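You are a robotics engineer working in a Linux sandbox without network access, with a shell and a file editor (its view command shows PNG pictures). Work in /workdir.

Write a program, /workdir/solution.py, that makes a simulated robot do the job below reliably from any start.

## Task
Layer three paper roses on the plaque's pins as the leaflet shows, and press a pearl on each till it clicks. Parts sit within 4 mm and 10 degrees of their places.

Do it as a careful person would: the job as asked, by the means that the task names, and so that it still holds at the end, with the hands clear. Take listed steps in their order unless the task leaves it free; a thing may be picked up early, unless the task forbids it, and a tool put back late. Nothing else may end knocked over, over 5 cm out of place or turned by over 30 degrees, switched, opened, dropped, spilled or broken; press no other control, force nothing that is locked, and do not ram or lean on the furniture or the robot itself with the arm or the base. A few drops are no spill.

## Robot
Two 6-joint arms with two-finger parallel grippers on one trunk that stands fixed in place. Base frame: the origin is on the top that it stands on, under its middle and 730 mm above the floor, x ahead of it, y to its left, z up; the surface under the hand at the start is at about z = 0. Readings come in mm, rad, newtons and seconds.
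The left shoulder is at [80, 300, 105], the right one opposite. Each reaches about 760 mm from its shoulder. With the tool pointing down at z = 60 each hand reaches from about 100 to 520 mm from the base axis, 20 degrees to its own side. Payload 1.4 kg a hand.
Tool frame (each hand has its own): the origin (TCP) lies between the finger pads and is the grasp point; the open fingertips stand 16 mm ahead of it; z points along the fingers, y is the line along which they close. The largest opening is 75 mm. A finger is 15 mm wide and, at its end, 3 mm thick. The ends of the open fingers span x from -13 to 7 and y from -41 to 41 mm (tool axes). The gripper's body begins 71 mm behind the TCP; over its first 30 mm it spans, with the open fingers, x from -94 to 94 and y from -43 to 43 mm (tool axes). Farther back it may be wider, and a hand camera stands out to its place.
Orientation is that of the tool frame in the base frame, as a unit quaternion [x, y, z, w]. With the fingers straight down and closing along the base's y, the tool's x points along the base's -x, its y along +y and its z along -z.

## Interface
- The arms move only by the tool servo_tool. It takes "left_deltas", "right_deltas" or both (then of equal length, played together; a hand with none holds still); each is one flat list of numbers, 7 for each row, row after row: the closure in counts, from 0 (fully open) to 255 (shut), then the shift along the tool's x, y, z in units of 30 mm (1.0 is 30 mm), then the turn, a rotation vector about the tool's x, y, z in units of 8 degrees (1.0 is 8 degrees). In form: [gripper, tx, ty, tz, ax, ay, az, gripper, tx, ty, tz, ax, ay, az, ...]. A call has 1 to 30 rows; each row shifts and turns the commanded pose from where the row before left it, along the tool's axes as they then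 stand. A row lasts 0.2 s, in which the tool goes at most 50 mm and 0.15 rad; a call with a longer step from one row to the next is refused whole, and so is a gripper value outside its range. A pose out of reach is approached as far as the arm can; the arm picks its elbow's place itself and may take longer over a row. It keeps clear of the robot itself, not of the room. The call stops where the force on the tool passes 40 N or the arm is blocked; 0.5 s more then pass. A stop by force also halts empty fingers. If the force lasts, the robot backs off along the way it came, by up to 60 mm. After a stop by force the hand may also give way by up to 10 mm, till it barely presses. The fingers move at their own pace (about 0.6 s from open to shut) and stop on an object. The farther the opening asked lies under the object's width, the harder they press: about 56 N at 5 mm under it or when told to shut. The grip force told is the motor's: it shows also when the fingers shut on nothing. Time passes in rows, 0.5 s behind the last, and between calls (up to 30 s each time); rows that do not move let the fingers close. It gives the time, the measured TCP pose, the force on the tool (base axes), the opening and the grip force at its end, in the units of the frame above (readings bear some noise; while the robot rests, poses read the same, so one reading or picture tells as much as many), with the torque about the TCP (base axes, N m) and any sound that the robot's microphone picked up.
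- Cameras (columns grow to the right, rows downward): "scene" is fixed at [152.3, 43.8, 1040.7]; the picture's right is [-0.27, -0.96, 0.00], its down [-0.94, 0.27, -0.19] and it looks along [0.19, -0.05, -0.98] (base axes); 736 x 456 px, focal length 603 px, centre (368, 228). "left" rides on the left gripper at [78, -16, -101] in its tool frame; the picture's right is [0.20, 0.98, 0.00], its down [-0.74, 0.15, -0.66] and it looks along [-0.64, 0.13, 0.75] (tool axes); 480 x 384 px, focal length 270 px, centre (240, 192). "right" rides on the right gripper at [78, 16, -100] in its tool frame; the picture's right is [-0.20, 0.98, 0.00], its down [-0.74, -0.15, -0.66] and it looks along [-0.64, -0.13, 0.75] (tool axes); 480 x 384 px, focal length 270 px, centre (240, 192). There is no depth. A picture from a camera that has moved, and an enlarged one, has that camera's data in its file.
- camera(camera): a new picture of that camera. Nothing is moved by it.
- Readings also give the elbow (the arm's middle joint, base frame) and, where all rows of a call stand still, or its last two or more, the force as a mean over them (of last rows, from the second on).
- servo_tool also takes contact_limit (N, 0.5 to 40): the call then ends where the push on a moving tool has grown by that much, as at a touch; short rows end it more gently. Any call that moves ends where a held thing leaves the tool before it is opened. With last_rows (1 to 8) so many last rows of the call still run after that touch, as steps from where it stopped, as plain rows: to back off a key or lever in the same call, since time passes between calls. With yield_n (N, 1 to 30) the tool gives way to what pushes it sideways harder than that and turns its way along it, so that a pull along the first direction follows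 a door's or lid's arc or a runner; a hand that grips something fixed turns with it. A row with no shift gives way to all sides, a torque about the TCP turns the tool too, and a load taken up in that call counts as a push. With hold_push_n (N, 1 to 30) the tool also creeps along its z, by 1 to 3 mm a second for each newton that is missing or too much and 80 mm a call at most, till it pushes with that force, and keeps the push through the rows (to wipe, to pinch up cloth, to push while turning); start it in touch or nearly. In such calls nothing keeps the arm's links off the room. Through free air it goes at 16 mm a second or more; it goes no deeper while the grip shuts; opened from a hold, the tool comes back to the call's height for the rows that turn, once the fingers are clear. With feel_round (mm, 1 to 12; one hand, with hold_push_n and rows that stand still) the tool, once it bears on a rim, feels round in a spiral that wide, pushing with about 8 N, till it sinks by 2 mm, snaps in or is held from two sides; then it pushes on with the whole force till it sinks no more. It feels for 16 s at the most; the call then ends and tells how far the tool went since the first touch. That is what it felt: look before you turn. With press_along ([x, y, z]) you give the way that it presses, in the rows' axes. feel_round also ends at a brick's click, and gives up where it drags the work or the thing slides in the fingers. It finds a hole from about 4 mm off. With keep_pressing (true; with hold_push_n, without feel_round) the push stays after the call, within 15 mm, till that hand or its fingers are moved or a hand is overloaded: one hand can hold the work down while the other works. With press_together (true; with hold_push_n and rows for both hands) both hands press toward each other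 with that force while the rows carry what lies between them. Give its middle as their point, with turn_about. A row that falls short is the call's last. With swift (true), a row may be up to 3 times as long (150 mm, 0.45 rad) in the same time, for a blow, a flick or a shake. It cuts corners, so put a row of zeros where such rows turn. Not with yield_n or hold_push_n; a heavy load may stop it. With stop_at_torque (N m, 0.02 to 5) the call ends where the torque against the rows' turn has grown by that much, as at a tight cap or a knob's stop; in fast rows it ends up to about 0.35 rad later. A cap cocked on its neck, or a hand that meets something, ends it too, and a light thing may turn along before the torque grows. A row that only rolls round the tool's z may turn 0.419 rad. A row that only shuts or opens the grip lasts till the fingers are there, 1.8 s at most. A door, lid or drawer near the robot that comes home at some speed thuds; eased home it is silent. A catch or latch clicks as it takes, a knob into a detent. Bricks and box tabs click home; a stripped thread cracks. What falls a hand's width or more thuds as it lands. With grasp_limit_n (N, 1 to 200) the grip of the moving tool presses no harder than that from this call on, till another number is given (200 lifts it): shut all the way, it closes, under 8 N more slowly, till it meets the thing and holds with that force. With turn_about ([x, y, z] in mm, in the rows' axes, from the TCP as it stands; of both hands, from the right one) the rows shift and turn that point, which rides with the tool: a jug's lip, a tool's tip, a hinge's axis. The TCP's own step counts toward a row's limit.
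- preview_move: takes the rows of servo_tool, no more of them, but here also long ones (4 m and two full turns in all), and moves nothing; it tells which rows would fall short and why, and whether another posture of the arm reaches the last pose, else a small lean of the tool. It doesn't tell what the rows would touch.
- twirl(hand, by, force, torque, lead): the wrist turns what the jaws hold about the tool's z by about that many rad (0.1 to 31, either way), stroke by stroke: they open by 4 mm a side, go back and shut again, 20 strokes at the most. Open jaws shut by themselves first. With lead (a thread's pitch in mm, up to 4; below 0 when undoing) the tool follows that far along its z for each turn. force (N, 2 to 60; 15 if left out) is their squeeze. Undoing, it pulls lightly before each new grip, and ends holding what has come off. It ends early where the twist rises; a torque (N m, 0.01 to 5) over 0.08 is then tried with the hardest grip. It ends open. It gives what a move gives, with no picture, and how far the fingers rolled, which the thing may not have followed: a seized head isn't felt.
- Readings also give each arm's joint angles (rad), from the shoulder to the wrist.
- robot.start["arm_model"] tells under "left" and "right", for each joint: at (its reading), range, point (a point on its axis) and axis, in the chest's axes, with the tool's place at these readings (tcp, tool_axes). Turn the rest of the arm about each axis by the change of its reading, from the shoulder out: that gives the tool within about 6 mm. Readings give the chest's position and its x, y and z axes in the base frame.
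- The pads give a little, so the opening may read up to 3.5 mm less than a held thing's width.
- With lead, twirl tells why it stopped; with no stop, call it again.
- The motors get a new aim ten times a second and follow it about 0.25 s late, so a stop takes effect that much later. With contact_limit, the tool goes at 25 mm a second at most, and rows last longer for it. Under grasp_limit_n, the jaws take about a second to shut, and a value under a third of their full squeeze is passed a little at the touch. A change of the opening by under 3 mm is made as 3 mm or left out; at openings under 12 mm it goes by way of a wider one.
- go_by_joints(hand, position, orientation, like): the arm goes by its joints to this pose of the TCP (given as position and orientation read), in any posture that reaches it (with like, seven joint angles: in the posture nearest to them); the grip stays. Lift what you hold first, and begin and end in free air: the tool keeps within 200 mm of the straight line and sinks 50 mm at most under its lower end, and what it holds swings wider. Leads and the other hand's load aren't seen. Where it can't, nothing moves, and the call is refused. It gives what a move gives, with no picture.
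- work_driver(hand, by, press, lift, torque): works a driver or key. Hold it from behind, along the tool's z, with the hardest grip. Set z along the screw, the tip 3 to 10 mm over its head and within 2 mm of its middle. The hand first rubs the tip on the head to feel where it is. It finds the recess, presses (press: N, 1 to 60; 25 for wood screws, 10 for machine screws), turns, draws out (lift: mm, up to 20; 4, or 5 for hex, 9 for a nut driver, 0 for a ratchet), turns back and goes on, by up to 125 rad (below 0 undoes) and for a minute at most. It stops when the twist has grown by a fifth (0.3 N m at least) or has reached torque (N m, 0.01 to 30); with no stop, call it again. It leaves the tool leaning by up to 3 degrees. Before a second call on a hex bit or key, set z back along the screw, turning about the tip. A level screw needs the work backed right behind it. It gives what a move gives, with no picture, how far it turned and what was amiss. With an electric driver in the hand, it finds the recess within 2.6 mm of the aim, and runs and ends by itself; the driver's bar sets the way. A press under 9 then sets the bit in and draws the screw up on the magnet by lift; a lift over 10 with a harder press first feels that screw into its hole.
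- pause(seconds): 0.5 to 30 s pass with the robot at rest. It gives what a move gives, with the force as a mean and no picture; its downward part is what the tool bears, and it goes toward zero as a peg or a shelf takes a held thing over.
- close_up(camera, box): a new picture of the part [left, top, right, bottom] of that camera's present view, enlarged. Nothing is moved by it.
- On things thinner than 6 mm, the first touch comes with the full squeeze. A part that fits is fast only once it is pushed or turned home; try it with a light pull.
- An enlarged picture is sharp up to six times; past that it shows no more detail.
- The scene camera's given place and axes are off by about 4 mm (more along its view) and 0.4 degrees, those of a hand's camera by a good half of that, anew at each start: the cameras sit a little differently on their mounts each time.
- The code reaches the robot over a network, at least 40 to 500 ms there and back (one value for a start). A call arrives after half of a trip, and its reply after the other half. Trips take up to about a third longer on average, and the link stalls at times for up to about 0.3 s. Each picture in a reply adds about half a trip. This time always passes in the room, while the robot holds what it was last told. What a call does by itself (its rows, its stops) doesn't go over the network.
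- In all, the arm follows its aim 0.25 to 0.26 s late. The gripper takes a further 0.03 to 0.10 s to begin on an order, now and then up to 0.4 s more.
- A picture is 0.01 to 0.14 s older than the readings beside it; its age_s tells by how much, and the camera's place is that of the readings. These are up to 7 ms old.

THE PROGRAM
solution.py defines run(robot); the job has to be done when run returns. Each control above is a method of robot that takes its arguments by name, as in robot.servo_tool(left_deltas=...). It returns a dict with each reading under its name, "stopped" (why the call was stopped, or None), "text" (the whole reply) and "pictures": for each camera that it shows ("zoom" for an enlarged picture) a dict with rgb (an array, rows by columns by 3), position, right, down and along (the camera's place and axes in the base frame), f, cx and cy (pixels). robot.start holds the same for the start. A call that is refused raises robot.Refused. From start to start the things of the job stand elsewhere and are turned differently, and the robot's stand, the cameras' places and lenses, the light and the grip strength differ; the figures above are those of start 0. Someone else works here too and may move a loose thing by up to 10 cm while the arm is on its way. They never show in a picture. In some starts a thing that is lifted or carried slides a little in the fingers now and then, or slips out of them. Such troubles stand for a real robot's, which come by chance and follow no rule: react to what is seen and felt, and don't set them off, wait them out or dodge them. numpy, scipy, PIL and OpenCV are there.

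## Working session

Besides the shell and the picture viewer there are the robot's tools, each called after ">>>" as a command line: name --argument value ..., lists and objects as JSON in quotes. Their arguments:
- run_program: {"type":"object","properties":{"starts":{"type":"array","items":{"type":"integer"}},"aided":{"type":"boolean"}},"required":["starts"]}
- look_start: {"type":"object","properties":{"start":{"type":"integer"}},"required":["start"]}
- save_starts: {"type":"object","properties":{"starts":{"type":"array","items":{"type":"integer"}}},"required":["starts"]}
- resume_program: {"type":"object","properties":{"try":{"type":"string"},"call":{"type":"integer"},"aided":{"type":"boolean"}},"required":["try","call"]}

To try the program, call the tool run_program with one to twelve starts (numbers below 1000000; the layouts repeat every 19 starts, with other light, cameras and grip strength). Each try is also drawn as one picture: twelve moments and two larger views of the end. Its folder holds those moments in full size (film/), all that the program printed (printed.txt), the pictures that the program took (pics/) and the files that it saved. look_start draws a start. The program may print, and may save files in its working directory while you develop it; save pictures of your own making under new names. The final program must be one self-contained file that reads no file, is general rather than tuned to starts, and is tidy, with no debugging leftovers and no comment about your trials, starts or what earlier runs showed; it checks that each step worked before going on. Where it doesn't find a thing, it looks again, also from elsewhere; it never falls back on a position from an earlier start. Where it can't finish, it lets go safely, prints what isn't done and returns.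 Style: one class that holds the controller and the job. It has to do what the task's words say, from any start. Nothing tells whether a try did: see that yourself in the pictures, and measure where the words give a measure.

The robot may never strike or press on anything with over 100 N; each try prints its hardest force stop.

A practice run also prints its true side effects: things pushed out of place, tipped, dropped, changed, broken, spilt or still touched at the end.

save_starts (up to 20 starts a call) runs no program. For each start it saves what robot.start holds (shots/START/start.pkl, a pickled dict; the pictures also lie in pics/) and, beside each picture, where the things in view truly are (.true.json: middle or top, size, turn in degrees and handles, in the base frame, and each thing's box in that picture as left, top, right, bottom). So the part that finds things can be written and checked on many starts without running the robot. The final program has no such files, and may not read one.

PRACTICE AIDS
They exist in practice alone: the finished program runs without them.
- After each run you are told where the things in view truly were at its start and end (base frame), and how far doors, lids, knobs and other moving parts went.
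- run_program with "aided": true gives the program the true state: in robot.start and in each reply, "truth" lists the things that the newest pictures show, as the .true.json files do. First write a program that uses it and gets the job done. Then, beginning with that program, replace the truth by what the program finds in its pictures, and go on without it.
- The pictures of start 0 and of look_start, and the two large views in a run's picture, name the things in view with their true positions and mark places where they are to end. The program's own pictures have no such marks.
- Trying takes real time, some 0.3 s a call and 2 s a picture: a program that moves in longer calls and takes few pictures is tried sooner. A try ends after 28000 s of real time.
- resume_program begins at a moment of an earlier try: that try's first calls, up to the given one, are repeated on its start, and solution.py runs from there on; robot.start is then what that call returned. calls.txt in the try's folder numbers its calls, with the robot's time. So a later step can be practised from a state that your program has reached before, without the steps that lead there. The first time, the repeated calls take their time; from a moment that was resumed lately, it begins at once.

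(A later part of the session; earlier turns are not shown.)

View /workdir/tmp/a.png

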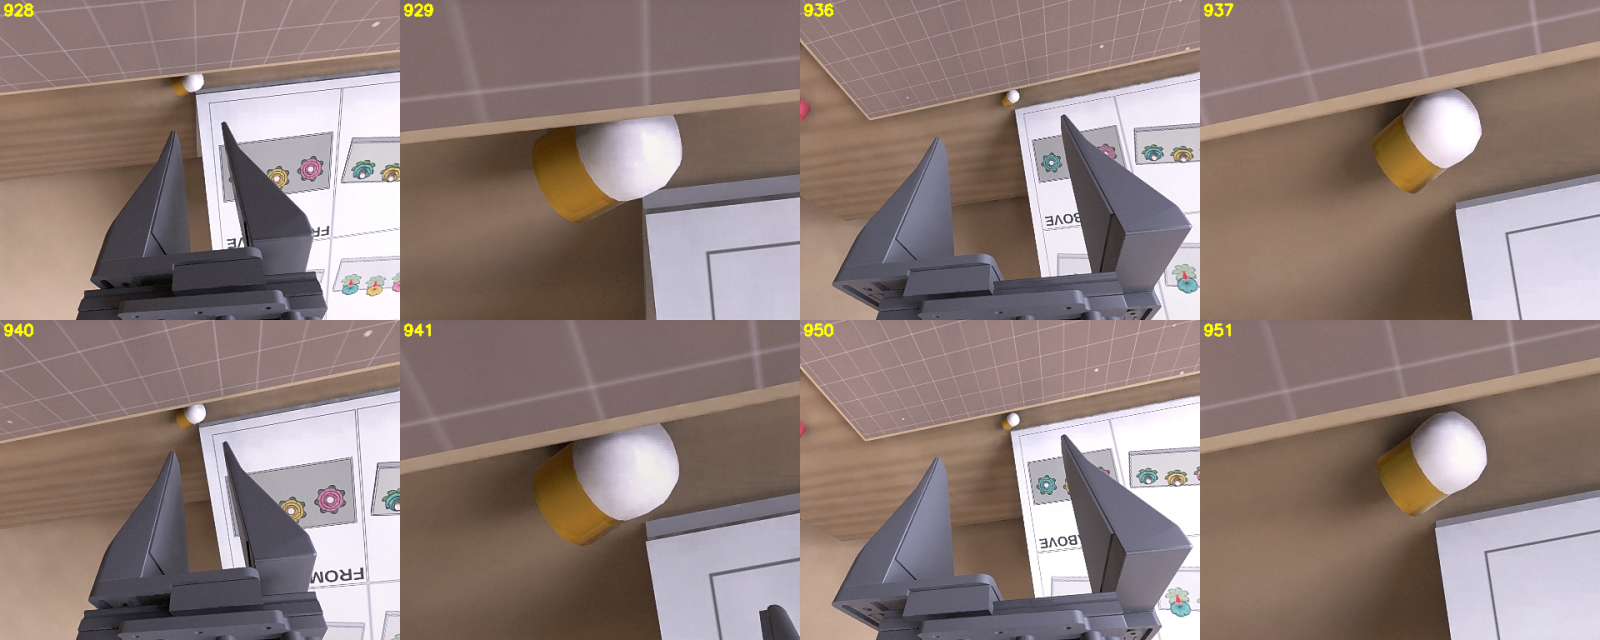

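```bash
cd /workdir && grep -v "found\|unnamed\|centred\|check\|lined\|put at" runs/022_start901/out.txt | cut -c1-175 | awk '/DROPPED|TROUBLE/ && !s {print} /===== leaf 2/{s=1} s&&n++<75{print}'
```

```text
[ 85   176] TROUBLE TypeError("unsupported operand type(s) for -: 'NoneType' and 'float'") ['leg', 'chain']
[114   248] DROPPED large at [470. 410.] ['large yellow [448.6 405.6  16. ] tilt 180 az -180 n1 q[0.96 0.97 0.   0.  ]']
[130   297] DROPPED leaf at [ 410. -190.] ['leaf green [ 390.4 -194.1   16. ] tilt 180 az -180 n1 q[0.99 0.83 0.   0.  ]']
[141   327] TROUBLE TypeError("unsupported operand type(s) for -: 'NoneType' and 'float'") ['leg', 'chain']
[172   407] DROPPED large at [430. 310.] ['large teal [410.2 310.1  16. ] tilt 180 az 0 n1 q[0.99 0.94 0.   0.  ]']
[192   469] DROPPED leaf at [430. -90.] ['leaf green [ 408.1 -101.3   16. ] tilt 172 az -157 n1 q[0.84 0.91 0.01 0.  ]']
[327   752] TROUBLE RuntimeError('the fingers have missed it') ['grip', 'grip']
[344   796] TROUBLE RuntimeError('the fingers have missed it') ['grip', 'grip']
[428   951] ===== leaf 2
[428   951] plan leaf green [424.1 -97.6  16. ] tilt 174 az -145 n1 q[0.96 0.95 0.01 0.  ] | left head -170 (bear -49 r 539) lean -40 end 60 crowd 0.0 1.0s
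[433   964]   inspect False leaf green [424.7 -96.7  16. ] tilt 173 az 168 n1 q[0.99 0.84 0.   0.  ]
[433   964] plan leaf green [424.7 -96.7  16. ] tilt 173 az 168 n1 q[0.99 0.84 0.   0.  ] | right head 160 (bear 28 r 401) lean -40 end 60 crowd 0.0 0.9s
[440   991]   inspect False leaf green [424.8 -97.6  16. ] tilt 172 az -111 n1 q[0.99 0.85 0.   0.  ]
[440   991] plan leaf green [424.8 -97.6  16. ] tilt 172 az -111 n1 q[0.99 0.85 0.   0.  ] | right head -90 (bear 28 r 401) lean -40 end 60 crowd 0.0 0.7s
[446  1010]   inspect False leaf green [425.4 -98.2  16. ] tilt 169 az -81 n1 q[1.   0.85 0.   0.  ]
[446  1010] plan leaf green [425.4 -98.2  16. ] tilt 169 az -81 n1 q[1.   0.85 0.   0.  ] | right head -90 (bear 28 r 401) lean -40 end 60 crowd 0.0 0.7s
[450  1016]   inspect True leaf green [426.3 -97.2  16. ] tilt 169 az -31 n2 q[0.99 0.86 0.   0.  ]
[458  1038]   grip opening 72.4
[458  1038] TROUBLE RuntimeError('the fingers have missed it') ['grip', 'grip']
[462  1046] plan leaf green [425.9 -93.5  16. ] tilt 170 az 170 n1 q[0.99 0.91 0.02 0.  ] | left head -170 (bear -49 r 537) lean -40 end 60 crowd 0.0 0.9s
[468  1067]   inspect False leaf green [427.5 -92.9  16. ] tilt 172 az 97 n1 q[1.   0.83 0.   0.  ]
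[468  1067] plan leaf green [427.5 -92.9  16. ] tilt 172 az 97 n1 q[1.   0.83 0.   0.  ] | right head 150 (bear 28 r 406) lean -36 end 60 crowd 0.0 1.7s
[475  1093]   inspect False leaf green [427.5 -93.3  16. ] tilt 180 az 0 n1 q[0.99 0.82 0.   0.  ]
[475  1093] plan leaf green [427.5 -93.3  16. ] tilt 180 az 0 n1 q[0.99 0.82 0.   0.  ] | left head -170 (bear -49 r 538) lean -40 end 60 crowd 0.0 0.4s
[483  1118]   inspect False leaf green [427.  -94.7  16. ] tilt 169 az -108 n1 q[0.99 0.83 0.   0.  ]
[483  1118] plan leaf green [427.  -94.7  16. ] tilt 169 az -108 n1 q[0.99 0.83 0.   0.  ] | left head -170 (bear -49 r 538) lean -40 end 60 crowd 0.0 2.0s
[488  1126]   inspect False leaf green [426.9 -92.6  16.3] tilt 167 az 120 n1 q[0.99 0.85 0.   0.  ]
[488  1126] plan leaf green [426.9 -92.6  16.3] tilt 167 az 120 n1 q[0.99 0.85 0.   0.  ] | right head 110 (bear 28 r 405) lean -32 end 60 crowd 3.9 2.5s
[495  1153]   inspect False leaf green [426.1 -94.1  16. ] tilt 170 az -166 n1 q[0.99 0.85 0.   0.  ]
[495  1153] plan leaf green [426.1 -94.1  16. ] tilt 170 az -166 n1 q[0.99 0.85 0.   0.  ] | left head -170 (bear -49 r 537) lean -40 end 60 crowd 0.0 1.6s
[502  1178]   inspect False leaf green [427.6 -92.7  16. ] tilt 169 az 84 n1 q[1.   0.84 0.   0.  ]
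[502  1178] plan leaf green [427.6 -92.7  16. ] tilt 169 az 84 n1 q[1.   0.84 0.   0.  ] | right head 120 (bear 28 r 406) lean -32 end 60 crowd 0.0 0.9s
[510  1203]   inspect False leaf green [427.3 -93.4  16. ] tilt 180 az -0 n1 q[0.99 0.82 0.   0.  ]
[510  1203] plan leaf green [427.3 -93.4  16. ] tilt 180 az -0 n1 q[0.99 0.82 0.   0.  ] | right head 130 (bear 28 r 405) lean -36 end 60 crowd 0.0 0.3s
[514  1209]   inspect False leaf green [426.5 -94.   16. ] tilt 171 az -155 n1 q[0.99 0.84 0.   0.  ]
[514  1209] plan leaf green [426.5 -94.   16. ] tilt 171 az -155 n1 q[0.99 0.84 0.   0.  ] | left head -170 (bear -49 r 538) lean -40 end 60 crowd 0.0 0.9s
[521  1234]   inspect False leaf green [426.9 -92.6  16. ] tilt 169 az 112 n1 q[0.99 0.85 0.   0.  ]
[521  1234] plan leaf green [426.9 -92.6  16. ] tilt 169 az 112 n1 q[0.99 0.85 0.   0.  ] | right head 140 (bear 28 r 405) lean -32 end 60 crowd 0.0 3.1s
[528  1261]   inspect False leaf green [427.4 -93.5  16. ] tilt 180 az -180 n1 q[0.99 0.82 0.   0.  ]
[528  1261] plan leaf green [427.4 -93.5  16. ] tilt 180 az -180 n1 q[0.99 0.82 0.   0.  ] | right head 110 (bear 28 r 405) lean -36 end 60 crowd 0.0 0.3s
[532  1269]   inspect False leaf green [426.6 -93.   16. ] tilt 171 az 138 n1 q[0.99 0.85 0.   0.  ]
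[532  1269] plan leaf green [426.6 -93.   16. ] tilt 171 az 138 n1 q[0.99 0.85 0.   0.  ] | right head 150 (bear 28 r 405) lean -36 end 60 crowd 1.1 1.8s
[536  1279]   inspect False leaf green [427.3 -93.4  16. ] tilt 180 az 180 n1 q[0.99 0.82 0.   0.  ]
[536  1279] plan leaf green [427.3 -93.4  16. ] tilt 180 az 180 n1 q[0.99 0.82 0.   0.  ] | left head -160 (bear -49 r 538) lean -40 end 60 crowd 0.0 0.3s
[543  1304]   inspect False leaf green [427.6 -93.9  16. ] tilt 180 az -180 n1 q[0.99 0.81 0.   0.  ]
[543  1304] plan leaf green [427.6 -93.9  16. ] tilt 180 az -180 n1 q[0.99 0.81 0.   0.  ] | left head -170 (bear -49 r 538) lean -40 end 60 crowd 0.0 0.3s
[547  1310]   inspect False leaf green [426.8 -93.8  16. ] tilt 173 az -172 n1 q[1.   0.83 0.   0.  ]
[547  1310] plan leaf green [426.8 -93.8  16. ] tilt 173 az -172 n1 q[1.   0.83 0.   0.  ] | left head -170 (bear -49 r 538) lean -40 end 60 crowd 0.0 0.3s
[551  1316]   inspect False leaf green [426.7 -93.1  16. ] tilt 169 az 138 n1 q[1.   0.85 0.   0.  ]
[551  1316] plan leaf green [426.7 -93.1  16. ] tilt 169 az 138 n1 q[1.   0.85 0.   0.  ] | right head 160 (bear 28 r 405) lean -36 end 60 crowd 3.3 1.6s
[558  1342]   inspect False leaf green [427.5 -93.6  16. ] tilt 180 az -180 n1 q[0.99 0.82 0.   0.  ]
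[558  1342] plan leaf green [427.5 -93.6  16. ] tilt 180 az -180 n1 q[0.99 0.82 0.   0.  ] | right head 110 (bear 28 r 406) lean -36 end 60 crowd 0.1 0.3s
[562  1351]   inspect True leaf green [426.2 -94.3  16. ] tilt 168 az -155 n2 q[0.99 0.86 0.   0.  ]
[570  1374]   grip opening 72.4
[570  1374] TROUBLE RuntimeError('the fingers have missed it') ['grip', 'grip']
[573  1380] plan leaf green [426.2 -93.7  16. ] tilt 173 az 162 n1 q[0.99 0.91 0.   0.  ] | left head -170 (bear -49 r 537) lean -40 end 60 crowd 0.0 2.4s
[580  1402]   inspect False leaf green [427.  -93.1  16. ] tilt 172 az 121 n1 q[0.99 0.84 0.   0.  ]
[580  1402] plan leaf green [427.  -93.1  16. ] tilt 172 az 121 n1 q[0.99 0.84 0.   0.  ] | right head 150 (bear 28 r 405) lean -36 end 60 crowd 0.1 1.0s
[587  1428]   inspect False leaf green [427.5 -93.3  16. ] tilt 180 az 180 n1 q[0.99 0.82 0.   0.  ]
[587  1428] plan leaf green [427.5 -93.3  16. ] tilt 180 az 180 n1 q[0.99 0.82 0.   0.  ] | right head 160 (bear 28 r 406) lean -36 end 60 crowd 0.0 0.3s
[591  1434]   inspect False leaf green [426.9 -94.4  16. ] tilt 171 az -114 n1 q[1.   0.84 0.   0.  ]
[591  1434] ===== large 0
[591  1434] plan large pink [ 505.2 -219.5   16. ] tilt 0 az 180 n1 q[0.99 0.99 0.   0.  ] | right head -0 (bear 9 r 440) lean 4 end 4 crowd 0.0 1.0s
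[596  1449]   inspect False large pink [ 517.4 -217.3   16. ] tilt 0 az -180 n1 q[0.48 0.98 0.   0.  ]
[596  1449] plan large pink [ 517.4 -217.3   16. ] tilt 0 az -180 n1 q[0.48 0.98 0.   0.  ] | right head 10 (bear 9 r 452) lean 8 end 8 crowd 0.0 1.9s
[600  1458]   inspect True large pink [ 517.4 -217.3   16. ] tilt 0 az 0 n2 q[0.5  0.98 0.   0.  ]
[605  1471]   grip opening 46.0
[605  1471]   put_down
[613  1485] plan large pink [338.2 -54.   16. ] tilt 0 az 0 n1 q[1.   0.99 0.02 0.  ] | left head -50 (bear -54 r 451) lean 8 end None crowd 0.0 0.3s
[620  1506]   inspect True large pink [338.2 -53.4  16. ] tilt 0 az -0 n2 q[1.   0.97 0.   0.  ]
[638  1536]   grip opening 45.2
[640  1536]   hold [ 1.85 -2.31 19.96] rise 1.45 push -1.44 clarity 2.98
[653  1556]   grip opening 45.2
[655  1556]   hold [ 2.81 -0.88 21.54] rise 0.35 push 0.59 clarity 2.98
[666  1574]   sunk 6 calls -2.08 r 308.04
[673  1582]   seated True (-0.75, np.float64(3.5105989293061914))
[673  1582] ===== large 1
[673  1582] plan large yellow [448.6 405.6  16. ] tilt 180 az -180 n1 q[0.96 0.97 0.   0.  ] | left head 100 (bear 14 r 389) lean -40 end 60 crowd 0.0 0.3s
[677  1591]   inspect True large yellow [448.8 405.7  16. ] tilt 180 az 180 n2 q[0.99 0.96 0.   0.  ]
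[680  1601]   grip opening 44.0
[680  1601]   put_down
[681  1604]    !! servo_tool stopped in row 4 (left hand): the held thing left the tool; the commanded pose is now the measured one ['stopped in row 4 (left hand): the held th
[681  1604] TROUBLE RuntimeError('stopped in row 4 (left hand): the held thing left the tool; the commanded pose is now the measured one') ['put_down', 'put_down', 'travel', '
```

```bash
cd /workdir && grep -n -B6 -A2 "   plaque \|TROUBLE" runs/022_start903/out.txt | grep -v "found\|unnamed" | cut -c1-200 | head -90
```

```text
1:[ 28    48]    plaque True [1.87 0.34 1.47] (52, 123, 123)
--
22-[ 97   171]   inspect True medium yellow [ 242.3 -267.2   16. ] tilt 0 az 0 n2 q[1.   0.98 0.02 0.  ]
23-[103   183]   grip opening 34.6
24-[107   197]    !! servo_tool None ['heard: thud']
26-[111   206] DROPPED medium at [ 410. -370.] ['medium yellow [ 396.5 -367.    16. ] tilt 180 az 0 n1 q[1.   0.98 0.   0.  ]']
27-[113   217]    !! servo_tool None ["left hand out of reach, approached as far as the arm can: row 30 (row 30: the arm would meet the robot's body; short by 4.0 mm and 0.052 rad)"]
28:[113   217] TROUBLE RuntimeError("the arm can't get there") ['travel', 'go', 'pass_through', 'follow', 'play_aims']
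29-[122   237]   inspect True leaf green [ 405.  -278.1   16. ] tilt 0 az -0 n2 q[1.   0.89 0.01 0.  ]
30-[130   253]   grip opening 71.8
31:[130   253] TROUBLE RuntimeError('the fingers have missed it') ['grip']
33-[135   259]   inspect True small teal [ 514.5 -226.8   16. ] tilt 0 az -180 n2 q[0.99 0.98 0.   0.  ]
--
38-[154   312]   inspect True medium pink [457.3  63.7  16. ] tilt 0 az -180 n2 q[1.   0.98 0.   0.  ]
39-[160   323]   grip opening 35.7
40-[165   341]    !! servo_tool None ['heard: thud']
42-[169   350] DROPPED medium at [370. 110.] []
43-[170   357]    !! servo_tool None ["left hand out of reach, approached as far as the arm can: row 27 (row 27: the arm would meet the robot's body; short by 4.0 mm and 0.07 rad)"]
44:[170   357] TROUBLE RuntimeError("the arm can't get there") ['travel', 'go', 'pass_through', 'follow', 'play_aims']
47-[181   378]   inspect True leaf green [ 403.  -279.3   16. ] tilt 0 az 0 n2 q[0.99 0.9  0.01 0.  ]
48-[189   398]   grip opening 72.1
49:[189   398] TROUBLE RuntimeError('the fingers have missed it') ['grip']
50-[189   398] ===== leaf 0
51-[189   398] plan leaf green [ 386.8 -452.8   16. ] tilt 0 az -180 n1 q[0.99 0.95 0.01 0.  ] | right head -20 (bear -24 r 356) lean 0 end None crowd 0.0 0.3s
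52-[194   407]   inspect True leaf green [ 384.7 -450.9   16. ] tilt 0 az -180 n2 q[1.   0.93 0.   0.  ]
53-[209   422]   centred 11 calls; aim 0.0 at [ 0.9  -0.03 23.  ] moved [-1.68  1.06] clarity 3.49
54-[210   425]   grip opening 57.0
55-[212   425]   hold [ 0.89 -0.02 22.87] rise 0.13 push -0.03 clarity 3.38
56:[214   432]    plaque True [ 2.61 -1.39  0.6 ] (23, 81, 103)
57-[215   432]   check [-0.  -0.1] base-pin [-2.57  2.02  6.79] axis [0.07 0.63] open 57.0
58-[220   436]   lined 3 calls [0.16 0.76 3.9 ] plaque [ 342.24 -110.72    0.55]
--
67-[242   465] plan leaf green [334.4 204.7  16. ] tilt 0 az 0 n1 q[0.93 0.92 0.   0.  ] | left head -20 (bear -17 r 289) lean 24 end None crowd 0.0 0.5s
68-[246   472]   inspect True leaf green [335.2 205.8  16. ] tilt 0 az 0 n2 q[0.99 0.92 0.09 0.  ]
69-[254   479]   centred 5 calls; aim 0.0 at [ 8.62  0.01 18.9 ] moved [-0.7   0.23] clarity 3.03
70-[255   482]   grip opening 57.0
71-[257   482]   hold [ 8.51 -0.86 18.41] rise 0.59 push -0.49 clarity 3.07
72:[259   488]    plaque True [ 0.16 -1.38  0.08] (33, 105, 127)
73-[260   488]   check [ 0.05 -0.13] base-pin [-0.15  0.62  8.14] axis [-0.22  0.01] open 57.0
74-[275   500]   lined 13 calls [ 0.98 -0.89  6.57] plaque [ 342.56 -111.54    0.72]
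--
128-[496   763]   check [-0.05  0.01] base-pin [-0.26  0.04 -4.9 ] axis [1.95 1.43] open 45.8
129-[501   768]   seated True (0.0, np.float64(3.057505393218763))
130-[501   768] ===== medium 0
131-[501   768] plan medium pink [354.2 118.6  16. ] tilt 180 az -180 n1 q[0.72 0.96 0.   0.  ] | left head 50 (bear -30 r 341) lean -40 end 60 crowd 0.0 0.3s
132-[506   781]   inspect True medium pink [354.2 118.6  16. ] tilt 180 az 0 n2 q[0.79 0.93 0.   0.  ]
133-[514   798]   grip opening 50.0
134:[514   798] TROUBLE RuntimeError('the fingers have missed it') ['grip', 'grip']
--
152-[590   902]   check [-0.02  0.04] base-pin [-0.27 -0.19 -5.68] axis [1.24 1.02] open 34.6
153-[595   907]   seated True (-1.0, np.float64(4.141940454435276))
154-[595   907] ===== medium 1
155-[595   907] plan medium yellow [ 396.5 -367.    16. ] tilt 180 az 0 n1 q[1.   0.98 0.   0.  ] | right head -90 (bear -10 r 340) lean -40 end 60 crowd 0.0 0.3s
156-[599   915]   inspect True medium yellow [ 396.5 -367.    16. ] tilt 180 az 0 n2 q[0.99 0.98 0.   0.  ]
157-[607   931]   grip opening 50.0
158:[607   931] TROUBLE RuntimeError('the fingers have missed it') ['grip', 'grip']
160-[611   937] plan medium yellow [ 393.1 -366.2   16. ] tilt 180 az -180 n1 q[0.99 0.99 0.   0.  ] | right head 70 (bear -10 r 336) lean -40 end 60 crowd 0.0 0.3s
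--
191-[729  1105]   check [-0.01  0.02] base-pin [-0.57  0.02 -6.91] axis [2.64 1.17] open 35.0
192-[734  1110]   seated True (-0.25, np.float64(3.8521340630606336))
193-[734  1110] ===== small 0
194-[734  1110] plan small pink [ 462.4 -156.    16. ] tilt 180 az 180 n1 q[0.99 0.97 0.   0.  ] | right head -100 (bear 21 r 428) lean -40 end 60 crowd 0.0 0.3s
195-[739  1120]   inspect True small pink [ 462.2 -156.1   16. ] tilt 180 az 0 n2 q[0.99 0.96 0.   0.  ]
196-[747  1134]   grip opening 39.5
197:[747  1134] TROUBLE RuntimeError('the fingers have missed it') ['grip', 'grip']
199-[752  1143] plan small pink [ 462.1 -151.1   16. ] tilt 180 az 0 n1 q[0.99 0.98 0.   0.  ] | right head -90 (bear 21 r 429) lean -40 end 60 crowd 0.0 0.3s
--
203-[774  1185]   put at [ 340.27 -298.23   59.38]
205-[777  1190] plan small pink [ 316.  -305.1   16. ] tilt 0 az -180 n1 q[1.   0.84 0.07 0.  ] | right head -0 (bear 1 r 254) lean 0 end None crowd 0.0 0.2s
206-[781  1196]   inspect True small pink [ 314.8 -303.9   16. ] tilt 0 az 0 n2 q[0.9  0.95 0.   0.  ]
207-[805  1220]   centred 20 calls; aim 0.26 at [-0.15 -0.27 21.37] moved [-1.31  7.48] clarity 1.73
208-[808  1228]   grip opening 38.8
209:[808  1228] TROUBLE RuntimeError('the fingers have missed it') ['grip_upright', 'grip', 'grip']
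```

```bash
cd /workdir && wc -l src/*.py && cat build.sh && cat src/a_head.py src/b_arm.py
```

```text
  221 src/a_head.py
  269 src/b_arm.py
  286 src/c_see.py
   21 src/d_hole.py
  235 src/d_parts.py
  164 src/e_plan.py
   70 src/f_round.py
  207 src/g_hold.py
  123 src/h_job.py
    4 src/z_tail.py
 1600 total
cd /workdir; cat src/[a-y]_*.py > core.py
cat src/[a-z]_*.py | python -c "
import sys,re
out=[]
for l in sys.stdin.read().split('\n'):
    m=re.match(r'( *).*# DEV: (.*)',l)
    if m: out.append(m.group(1)+m.group(2))
    elif not l.endswith('# DEV'): out.append(l)
open('final.py','w').write('\n'.join(out))"
"""Layer three paper roses on the plaque's pins and press a pearl on each.

The hand cameras find their true place from the grid of the mat, which corrects the soft arms.
Lengths are in mm and angles in rad, in a frame that is tied to the mat's grid.
"""
from contextlib import suppress
from types import SimpleNamespace as Record

import cv2
import numpy as np
from scipy import ndimage
from scipy.spatial.transform import Rotation

SIDES = ("left", "right")
UP = np.array([0.0, 0.0, 1.0])

# The mat, the plaque and its pins (in the plaque's frame, from left to right).
MAT_TOP, GRID = 9.0, 20.0
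MAT_HALF = np.array([160.0, 380.0])
PLAQUE_EDGE, PLAQUE_TOP, PIN_TOP = 22.15, 23.0, 53.0
PLAQUE_HALF = np.array([62.0, 114.85])
PINS = np.array([[12.0, 72.0], [24.0, 0.0], [12.0, -72.0]])
# The leaflet stands behind the mat and leans back: its foot from the mat's middle, half its width, its slope.
LEAFLET_FOOT, LEAFLET_HALF, LEAFLET_SLOPE = 186.0, 215.0, 0.36
# Other things, up to this high, lie beyond the mat's right end.
CLUTTER_HEIGHT = 110.0

# The leaflet's recipe: the kinds in their order, and the roses' colours from left to right.
STEPS = ("leaf", "large", "medium", "small", "pearl")
ROSES = ("pink", "yellow", "teal")
KINDS_OF_COLOUR = dict(green=STEPS[:1], pink=STEPS[1:4], teal=STEPS[1:4], yellow=STEPS[1:], white=STEPS[4:])
# Outlines of the parts (radius, height above the base), and their widths between the pads.
PROFILES = dict(leaf=((12, 0), (12, 4.5), (29.5, 8)), large=((10.5, 0), (10.5, 4.5), (19, 7.2), (23.3, 12)),
                medium=((9, 0), (9, 4.5), (14.7, 7.2), (17.5, 13.2)), small=((7.5, 0), (7.5, 4.5), (10.2, 7.5), (11.8, 13.4)),
                pearl=((6.25, 0), (6.25, 7.5), (7, 13.2), (5.9, 16), (3.6, 17.5), (0.5, 18)))
WIDTHS = dict(leaf=58.0, large=47.0, medium=36.0, small=25.0, pearl=14.0)
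# The tilts, in degrees, in which a part can rest on level ground.
RESTS = dict(leaf=(0, 180), large=(0, 180), medium=(0, 180), small=(0, 61, 180), pearl=(0, 90))
SQUEEZE = dict(leaf=4, large=4, medium=4, small=4, pearl=20)
# Up to this lean of the tool, in degrees, its camera still sees the hole of a held part.
HOLE_IN_VIEW = dict(leaf=24, large=20, medium=12, small=4, pearl=12)
NAMES = dict(leaf="leaf layer", large="large petal layer", medium="medium petal layer", small="small petal layer", pearl="pearl")
# Heights above a part's base: its middle, a layer's hub, the next layer's base, a pearl's sleeve and its top.
MIDDLE, HUB, PITCH, SLEEVE, PEARL = 7.0, 4.5, 5.5, 7.5, 18.0
# The radius of a layer's hole, and how far it rises for each rad that the layer tips.
HOLE, TIPPING_LEVER = 2.55, 14.0

# The gripper, in its tool frame: straight pieces of one finger's outline, with sample counts.
TIP = 16.0
FINGER_OUTLINE = (((-7.0, -0.1, 14.3), (-46.7, 2.1, -29.8), 14), ((5.7, 2.5, 16.4), (6.0, 7.0, -8.1), 10),
                  ((6.2, 8.8, -15.2), (6.3, 19.8, -41.6), 12), ((6.7, 2.1, 13.9), (4.1, 2.6, 17.8), 4),
                  ((4.8, 0.3, 16.0), (-2.4, 0.2, 15.8), 5))
FULL_OPENING, SPARE_OPENING = 75.0, 14.0
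CAMERA = (78.0, 0.0, -101.0)
# Leans of the tool from straight down: to take and set down parts, and to turn over one that lies on its face.
LEANS = np.radians([-40, -36, -32, -28, -22, -15, -8, 0, 4, 8, 12, 16, 20, 24, 28, 32, 36, 40])
FLIP_LEANS = np.radians([-60, 60])
CLEAR_HEIGHT, SHOULDER_HEIGHT = 80.0, 105.0
# Where each hand looks first: distance from its arm's foot, degrees to its own side, height, lean.
FIRST_LOOKS = ((360, -20, 115, 0), (370, -45, 115, 0), (210, -65, 115, -8), (140, -35, 110, -10), (140, 25, 125, -5), (250, 15, 135, 0))
PARKING = (170, 50, 170, 15)
# Ways to look the table over: the shift of the grid of looks, and their height.
SEARCHES = (((0, 0), 110), ((-60, 80), 140), ((10, -50), 105), ((-30, 30), 125))

# How far a joint trails its aim through friction, before anything is learnt.
FRICTION = np.array([0.006, 0.023, 0.019, 0.015, 0.012, 0.015])
FRICTION_BIAS = np.array([0.0, -0.005, 0.002, -0.001, 0.0, 0.0])
# The most that a part is pushed onto its pin with (N), and the shoulder's stiffness (N mm per rad).
GENTLE_PUSH, SHOULDER_STIFFNESS = 4.5, 80000.0
# Spread of the arm's errors: joint zeros, sag, play, base place, camera mount, local remainder.
ERROR_SPREAD = np.r_[[0.012, 0.015, 0.025, 0.04, 0.03, 0.05], [1e-6, 0.006, 0.015, 0.02, 0.008, 1e-6], [0.0008] * 6,
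                     [40.0, 40.0, 2.5], [0.7] * 3, [0.003] * 3, [0.7] * 3, [0.003] * 3]
ERROR_MEAN = np.r_[[0, -0.01, 0, 0, 0, 0], [0, 0.012, 0, 0.05, 0.005, 0],
                   [-0.003, -0.0015, -0.0005, -0.001, -0.002, -0.001], [0] * 15]


def frame(rotation=None, position=(0.0, 0.0, 0.0)):
    pose = np.eye(4)
    if rotation is not None:
        pose[:3, :3] = rotation
    pose[:3, 3] = position
    return pose


def turn(vector):
    return cv2.Rodrigues(np.asarray(vector, float))[0]


def turn_vector(rotation):
    return Rotation.from_matrix(rotation).as_rotvec()


def inverse(pose):
    return frame(pose[:3, :3].T, -pose[:3, :3].T @ pose[:3, 3])


def carry(pose, points):
    return np.asarray(points, float) @ pose[:3, :3].T + pose[:3, 3]


def difference(pose, other):
    """The shift and the turn, in outer axes, that lead from other to pose."""
    return np.r_[pose[:3, 3] - other[:3, 3], turn_vector(pose[:3, :3] @ other[:3, :3].T)]


def nudged(pose, step):
    return frame(turn(step[3:6]) @ pose[:3, :3], pose[:3, 3] + step[:3])


def lifted(pose, rise):
    return frame(pose[:3, :3], pose[:3, 3] + rise * UP)


def unit(vectors):
    return vectors / np.linalg.norm(vectors, axis=-1, keepdims=True)


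def square_up(matrix):
    left, _, right = np.linalg.svd(np.asarray(matrix, float))
    return left @ right


def attitude(heading, lean):
    """Tool orientation with the camera behind the fingers, which lean from straight down toward the heading."""
    return turn([0, 0, heading]) @ turn([0, -lean, 0]) @ np.diag([-1.0, 1.0, -1.0])


def pose_with(rotation, place, point=(0.0, 0.0, TIP)):
    """Tool pose that brings a point of the tool, by default between the fingertips, to a place."""
    return frame(rotation, place - rotation @ point)


def circle(radius, count=48):
    angle = np.arange(count) * 2 * np.pi / count
    return radius * np.c_[np.cos(angle), np.sin(angle), np.zeros(count)]


def box_distance(offsets, half):
    """Distance of points from the edge of a centred rectangle; below zero inside."""
    beyond = abs(offsets) - half
    return np.linalg.norm(np.maximum(beyond, 0), axis=-1) + np.minimum(beyond.max(-1), 0)


def wrapped(angle):
    return (angle + np.pi) % (2 * np.pi) - np.pi


def standing(axes):
    """Rotations that tip the z axis over to these directions."""
    hinge = np.cross(UP, axes + np.array([1e-9, 0, 0]))
    angle = np.arccos(np.clip(axes[..., 2:], -1, 1))
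    return Rotation.from_rotvec(unit(hinge) * angle).as_matrix()


def skin(kind):
    """Points all over a part's hull, from its middle, and their normals, as long as their share of the area."""
    corners = np.array([(0, 0), *PROFILES[kind], (0, PROFILES[kind][-1][1])], float)
    spacing, points, normals = 0.9 + WIDTHS[kind] / 25, [], []
    for first, last in zip(corners, corners[1:]):
        outward, upward = last - first
        area = np.pi * (first[0] + last[0]) * np.hypot(outward, upward)
        index = np.arange(int(area / spacing ** 2) + 1) + 0.5
        share = index / len(index)
        if outward:
            share = (np.sqrt(first[0] ** 2 + share * (last[0] ** 2 - first[0] ** 2)) - first[0]) / outward
        spokes = np.c_[np.cos(2.4 * index), np.sin(2.4 * index), 0 * index]
        points.append((first[0] + share * outward)[:, None] * spokes + np.outer(first[1] + share * upward - MIDDLE, UP))
        normals.append(unit(upward * spokes - outward * UP) * area / len(index))
    return np.vstack(points), np.vstack(normals)


def project(view, points, pose=None):
    local = carry(inverse(view.pose if pose is None else pose), points)
    return local[..., :2] / np.maximum(local[..., 2:], 1.0) * view.focal + view.centre


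def rays(view, pixels, pose=None):
    flat = (np.asarray(pixels, float) - view.centre) / view.focal
    return np.concatenate([flat, np.ones(flat.shape[:-1] + (1,))], -1) @ (view.pose if pose is None else pose)[:3, :3].T


def on_level(view, pixels, height):
    ray = rays(view, pixels)
    return view.pose[:3, 3] + ray * (height - view.pose[2, 3]) / np.minimum(ray[..., 2:], -1e-3)


def sample(image, pixels):
    """The image's values at any array of pixel places; zero outside."""
    flat = np.asarray(pixels, np.float32).reshape(-1, 2)
    padded = np.zeros(((len(flat) // 1024 + 1) * 1024, 2), np.float32)
    padded[:len(flat)] = flat
    values = cv2.remap(image, padded.reshape(-1, 1024, 2), None, cv2.INTER_LINEAR)
    return values.reshape((-1,) + image.shape[2:])[:len(flat)].reshape(np.shape(pixels)[:-1] + image.shape[2:])


def widened(mask, radius):
    return cv2.distanceTransform((~mask).astype(np.uint8), cv2.DIST_L2, 5) <= radius


def opened(mask, radius):
    """What is left of a mask where a disc of this radius fits into it."""
    return widened(~widened(~mask, radius), radius) & mask


def slopes(view, blur):
    """Gradients of brightness and of two hues, along the columns and along the rows."""
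    level = np.log(view.rgb.astype(np.float32) + 10)
    level = np.dstack([level.mean(2), level[..., 0] - level[..., 2], level[..., 0] - level[..., 1]])
    return [ndimage.gaussian_filter(level, (blur, blur, 0), order=order) for order in ((0, 1, 0), (1, 0, 0))]


def edge_strength(gradients, pixels, normals):
    across = sample(gradients[0], pixels) * normals[..., :1] + sample(gradients[1], pixels) * normals[..., 1:]
    return np.linalg.norm(across, axis=-1)


def outline(view, points, tangents, pose=None):
    """Pixels of points on a curve, and the curve's normals there."""
    pixels = project(view, points, pose)
    along = unit(project(view, points + 0.01 * unit(tangents), pose) - pixels + 1e-9)
    return pixels, along[..., ::-1] * [1, -1]


class RoseJob:
    """The controller of the two arms, and the job."""

    def __init__(self, robot):
        self.robot = robot
        self.hands = {side: self.new_hand(side) for side in SIDES if robot}  # DEV: self.hands = {side: self.new_hand(side) for side in SIDES}
        self.mat = self.plaque = None
        self.parts, self.last_seen, self.misses = [], {}, []
        self.heights = [0] * len(ROSES)
        self.has_clicked = self.may_be_on_pin = self.sees_plaque = False
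        self.skins = {kind: skin(kind) for kind in STEPS}
        self.random = np.random.default_rng(0)

    # ---------------------------------------------------------------- the arms

    def new_hand(self, side):
        start = self.robot.start
        model, real = start["arm_model"][side], [0, 1, 3, 4, 5, 6]
        chest = np.array(start["chest position"])
        hand = Record(side=side, zero=np.array(model["at"])[real], limits=np.array(model["range"])[real],
                      points=np.array(model["point"])[real] + chest, axes=unit(np.array(model["axis"])[real]),
                      rest=frame(square_up(np.transpose(model["tool_axes"])), model["tcp"] + chest),
                      errors=ERROR_MEAN.copy(), doubt=np.diag(ERROR_SPREAD ** 2),
                      friction=np.array([-FRICTION, FRICTION]) + FRICTION_BIAS, play=np.zeros(6), stuck=np.zeros(6),
                      grip=0, load=None, middle=0.0, mat_colour=np.array([120.0, 100.0, 100.0]), knows_mat=False, parked=False, adrift=False)
        hand.joints = self.joints_of(hand, start)
        hand.aim = hand.joints.copy()
        hand.opening = start[side + "_opening"]
        hand.mount = inverse(self.chain(hand, hand.joints)[0]) @ self.view_of(start["pictures"][side]).pose
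        hand.told_mount = hand.mount
        return hand

    @staticmethod
    def chain(hand, joints):
        """Pose of the tool at these joint angles, and its Jacobian."""
        rotation, shift = np.eye(3), np.zeros(3)
        points, axes = np.empty((6, 3)), np.empty((6, 3))
        for index, (axis, point, angle) in enumerate(zip(hand.axes, hand.points, joints - hand.zero)):
            points[index], axes[index] = rotation @ point + shift, rotation @ axis
            rotation = rotation @ turn(axis * angle)
            shift = points[index] - rotation @ point
        pose = frame(rotation, shift) @ hand.rest
        return pose, np.vstack([np.cross(axes, pose[:3, 3] - points).T, axes.T])

    def joints_of(self, hand, reply):
        """Joint angles of a reply, sharpened by its finer reading of the tool's place."""
        joints = np.delete(reply[hand.side + "_joint angles"], 2)
        pose, jacobian = self.chain(hand, joints)
        lever = jacobian[:3]
        miss = reply[hand.side + "_position"] - pose[:3, 3]
        return joints + lever.T @ np.linalg.solve(lever @ lever.T + 1e4 * np.eye(3), miss)

    def bending(self, hand, joints):
        """How the joint errors (zeros, sag under weight, play) add to the joint angles."""
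        pose, jacobian = self.chain(hand, joints)
        weight = -(jacobian[2] + np.cross(jacobian[3:].T, pose[:3, :3] @ [-40, 0, -130])[:, 2]) / 400
        return np.hstack([np.eye(6), np.diag(weight), np.diag(hand.play)])

    def tool(self, hand, joints=None):
        """True pose of the tool, as far as the arm's errors are known."""
        joints = hand.joints if joints is None else joints
        pose = self.chain(hand, joints + self.bending(hand, joints) @ hand.errors[:18])[0]
        return nudged(pose, hand.errors[27:] + np.r_[hand.errors[18:21], 0, 0, 0])

    def camera(self, hand):
        """True pose of the hand's camera, and how it depends on the arm's errors."""
        tool = self.tool(hand)
        pose = tool @ nudged(hand.mount, hand.errors[21:27])
        swing = np.eye(6)
        swing[:3, 3:] = np.cross(pose[:3, 3] - tool[:3, 3], np.eye(3))
        joints = swing @ self.chain(hand, hand.joints)[1] @ self.bending(hand, hand.joints)
        return pose, np.hstack([joints, np.eye(6)[:, :3], np.kron(np.eye(2), tool[:3, :3]), swing])

    def learn(self, hand, pose, certainty):
        """Kalman update of the arm's errors from a camera pose with its information matrix."""
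        before, doubt = hand.errors.copy(), hand.doubt
        for _ in range(3):
            expected, effect = self.camera(hand)
            gain = doubt @ effect.T @ np.linalg.solve(certainty @ effect @ doubt @ effect.T + np.eye(6), certainty)
            hand.errors = before + gain @ (difference(pose, expected) + effect @ (hand.errors - before))
        hand.doubt = doubt - gain @ effect @ doubt

    def reach(self, hand, pose, margin=0.06):
        """Joint readings at which the tool truly has this pose; None if it is out of reach."""
        goal = nudged(pose, -hand.errors[27:] - np.r_[hand.errors[18:21], 0, 0, 0])
        outward = goal[:2, 3] - hand.points[0, :2]
        bearing = np.arctan2(outward[1], outward[0])
        roll = wrapped(np.arctan2(-goal[0, 1], goal[1, 1]) - bearing)
        joints = np.array([bearing * hand.axes[0, 2], 0.3, 1.5, 1.0, np.pi / 2, roll * hand.axes[5, 2]])
        for _ in range(14):
            now, jacobian = self.chain(hand, joints)
            step = np.linalg.lstsq(jacobian, difference(goal, now), rcond=None)[0]
            joints = joints + step / max(1.0, abs(step).max() / 0.5)
            if abs(step).max() < 1e-3:
                joints = joints - self.bending(hand, joints - hand.errors[:6]) @ hand.errors[:18]
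                inside = (joints > hand.limits[:, 0] + margin) & (joints < hand.limits[:, 1] - margin)
                return joints if inside.all() and joints[2] > 0.35 else None
        return None

    def reach_leaning(self, hand, pose):
        """Like reach, but the tool leans outward about its fingertips as far as it must."""
        tips = carry(pose, [0, 0, TIP])
        axis = np.cross(unit(np.r_[tips[:2] - hand.points[0, :2], 0]), UP)
        for lean in np.radians([0, 1, 2, 4, 6, 9, 12, 16, 20, 25, 30, 36]):
            joints = self.reach(hand, pose_with(turn(axis * lean) @ pose[:3, :3], tips), 0.04)
            if joints is not None:
                return joints
        return None

    # ---------------------------------------------------------------- moving

    def note(self, reply):
        """Take over a reply's readings."""
        for hand in self.hands.values():
            joints = self.joints_of(hand, reply)
            moved = np.linalg.norm(joints - hand.joints)
            if moved > 0.003:
                fade = np.r_[np.ones(27), np.full(6, np.exp(-0.05 - moved / 0.4))]
                hand.errors = hand.errors * fade
                hand.doubt = hand.doubt * np.outer(fade, fade) + np.diag(ERROR_SPREAD ** 2 * (1 - fade ** 2))
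            hand.joints, hand.opening = joints, reply[hand.side + "_opening"]
        self.has_clicked |= any(sound in str(reply.get("heard")) for sound in ("snap", "click"))
        return reply

    def rows_to(self, hand, aim):
        """Rows that take the commanded pose on to a joint aim."""
        step = inverse(self.chain(hand, hand.aim)[0]) @ self.chain(hand, aim)[0]
        shift, twist = step[:3, 3], turn_vector(step[:3, :3])
        if np.linalg.norm(shift) > 48 or np.linalg.norm(twist) > 0.145:
            return self.rows_to(hand, (hand.aim + aim) / 2) + self.rows_to(hand, aim)
        hand.aim = np.array(aim)
        return [[hand.grip, *(shift / 30), *(twist / np.radians(8))]]

    def play_aims(self, hand, aims, **options):
        """Send joint aims to the arm, one row or more for each."""
        rows = [row for aim in aims for row in self.rows_to(hand, aim)]
        was_adrift, hand.adrift = hand.adrift, True
        for first in range(0, len(rows), 30):
            deltas = np.round(rows[first:first + 30], 7).ravel().tolist()
            reply = self.note(self.robot.servo_tool(**{hand.side + "_deltas": deltas}, **options))
            if reply["stopped"] or "out of reach" in reply["text"]:
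                raise RuntimeError(reply["stopped"] or "the arm can't get there")
        hand.adrift = was_adrift
        if hand.load and hand.opening < hand.load.width - 5:
            raise RuntimeError("the part has slipped out of the fingers")

    def regain(self, hand):
        """After a move that was cut short, lift the tool, and make its commanded pose known by commanding it outright."""
        for swing in (0.0, 0.15, 0.15, 0.3):
            hand.aim = hand.joints
            aside = hand.joints - np.eye(6)[0] * swing * np.sign(hand.joints[0])
            higher = self.above(hand, aside, max(CLEAR_HEIGHT + 10 - self.lowest(self.tool(hand)), 10))
            with suppress(RuntimeError):
                self.pass_through(hand, [aside, higher] if swing else [higher], 15)
                break
        pose = self.chain(hand, hand.aim)[0]
        self.note(self.robot.go_by_joints(hand=hand.side, position=pose[:3, 3].tolist(), like=np.insert(hand.aim, 2, 0).tolist(),
                                          orientation=Rotation.from_matrix(pose[:3, :3]).as_quat().tolist()))
        hand.adrift = False

    def follow(self, hand, path):
        """Lead the joints along a path, aiming ahead of each by its friction, and leave them slack at its end."""
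        start, aims = hand.joints, []
        place, sense = start.copy(), np.zeros(6)
        middle, half = hand.friction.mean(0), np.diff(hand.friction, axis=0)[0] / 2
        for joints in path:
            moving = abs(joints - place) > 0.0008
            sense = np.where(moving, np.sign(joints - place), sense)
            place = np.where(moving, joints, place)
            aims.append(place + middle + sense * half + hand.stuck * (hand.stuck * sense > 0))
        aims = np.clip(aims + aims[-1:] * 2 + [place + middle], *(hand.limits + [0.002, -0.002]).T)
        self.play_aims(hand, aims)
        if abs(hand.joints - place).max() > 0.15:
            hand.adrift = True
            raise RuntimeError("the arm hasn't followed")
        went = hand.joints - start
        stayed = (abs(went) < 0.0012) & (abs(place - start) < 0.02)
        hand.stuck = np.where(stayed, np.clip(hand.stuck * (hand.stuck * sense >= 0) + 0.15 * sense * FRICTION,
                                              -0.6 * FRICTION, 0.6 * FRICTION), 0)
        for index in np.flatnonzero(sense * ~stayed):
            lag = np.clip(sense[index] * (aims[-2, index] - hand.joints[index]), 0.4 * FRICTION[index], 1.7 * FRICTION[index])
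            side = int(sense[index] > 0)
            hand.friction[side, index] += 0.25 * (sense[index] * lag - hand.friction[side, index])
        hand.play = np.where(sense * ~stayed != 0, sense, hand.play)

    def leg(self, hand, start, end, step=30.0):
        """Joint path that takes the tool straight from start to end, easing in and out."""
        first, last = self.chain(hand, start)[0], self.chain(hand, end)[0]
        length = max(np.linalg.norm(last[:3, 3] - first[:3, 3]) / step, abs(end - start).max() / 0.12)
        share = np.linspace(0, 1, int(1.3 * length) + 3)[1:]
        base = hand.points[0, :2]
        nearest = min(np.linalg.norm(first[:2, 3] - base), np.linalg.norm(last[:2, 3] - base), 280)
        path = []
        for part in share - 0.6 * np.sin(2 * np.pi * share) / (2 * np.pi):
            joints = start + part * (end - start)
            goal = first[:3, 3] + part * (last[:3, 3] - first[:3, 3])
            goal[:2] = base + (goal[:2] - base) * max(1.0, nearest / np.linalg.norm(goal[:2] - base))
            for _ in range(3):
                pose, jacobian = self.chain(hand, joints)
                spread = np.array([[1, 0, 0, 0, 0, 0], [0, 1, 0, -1, 0, 0], [0, 0, 1, -1, 0, 0]], float).T
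                if joints[3] > hand.limits[3, 1] - 0.06:
                    spread[3] = 0
                joints = joints + spread @ np.linalg.solve(jacobian[:3] @ spread, goal - pose[:3, 3])
                joints = np.clip(joints, hand.limits[:, 0] + 0.05, hand.limits[:, 1] - 0.05)
            path.append(joints)
        return path[:-1] + [end]

    def pass_through(self, hand, stops, step):
        path = [hand.joints]
        for joints in stops:
            path += self.leg(hand, path[-1], joints, step)
        self.follow(hand, path[1:])

    def above(self, hand, joints, rise):
        """Joint angles with the tool higher than at these: straight up, or else by the shoulder alone."""
        higher = self.reach_leaning(hand, lifted(self.tool(hand, joints), rise))
        return joints + np.eye(6)[1] * rise / self.chain(hand, joints)[1][2, 1] if higher is None else higher

    def go(self, hand, pose, step=30.0, rise=0.0, fall=0.0):
        """Take the tool straight to a true pose, but for a rise at the start and a fall at the end."""
        end = self.reach_leaning(hand, pose)
        if end is None:
            raise RuntimeError("a pose is out of reach")
        stops = [self.above(hand, joints, height) for joints, height in ((hand.joints, rise), (end, fall)) if height > 5]
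        self.pass_through(hand, stops + [end], step)

    def levers(self, hand, place):
        """How each joint moves a place that rides with the tool."""
        jacobian = self.chain(hand, hand.joints)[1]
        return jacobian[:3] + np.cross(jacobian[3:].T, place - self.tool(hand)[:3, 3]).T

    def sink(self, hand, point, height):
        """Lower a point of the tool to a height by the shoulder alone; on a pin, push with a few newtons at most."""
        lever = -self.levers(hand, carry(self.tool(hand), point))[2, 1]
        aim, friction, hand.play[1] = hand.aim.copy(), hand.friction[1, 1], 1
        aim[1] = hand.joints[1] + friction
        for _ in range(14):
            now, lag = carry(self.tool(hand), point)[2], aim[1] - hand.joints[1]
            if now > PIN_TOP + 1:
                friction = min(lag, 2 * FRICTION[1])
            step = min(now - height + 0.5, 3.0, (friction + GENTLE_PUSH * lever / SHOULDER_STIFFNESS - lag) * lever)
            if step < 0.5:
                break
            aim[1] += step / lever
            self.play_aims(hand, [aim] * 2)
        aim[1] = hand.joints[1] + hand.friction[:, 1].mean()
        self.play_aims(hand, [aim] * 2)

    def shift(self, hand, place, by, leeway=0.7):
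        """Shift a place that rides with the tool a little, by two wrist joints and, beyond its leeway, the shoulder."""
        lever, change = self.levers(hand, place), np.zeros(6)
        change[[1, 3, 4]] = np.linalg.solve(lever[:, [1, 3, 4]], by)
        change[abs(change) * np.linalg.norm(lever, axis=0) < [1, leeway, 1, 0.25, 0.25, 1]] = 0
        self.follow(hand, [hand.joints + change])

    def bear_down(self, hand, most, is_through):
        """Press straight down, harder and harder, by aiming up to so many mm too deep; then ease off."""
        slack, lever = hand.aim, self.chain(hand, hand.joints)[1][2]
        for excess in np.arange(10.0, most + 1, 4.0):
            self.play_aims(hand, [slack - excess * lever / (lever @ lever)] * 3)
            if is_through():
                break
        self.play_aims(hand, [slack] * 2)

    def set_grip(self, hand, opening, rows=1, **options):
        hand.grip = int(round(np.clip(255 * (1 - opening / FULL_OPENING), 0, 255)))
        self.play_aims(hand, [hand.aim] * rows, **options)
```

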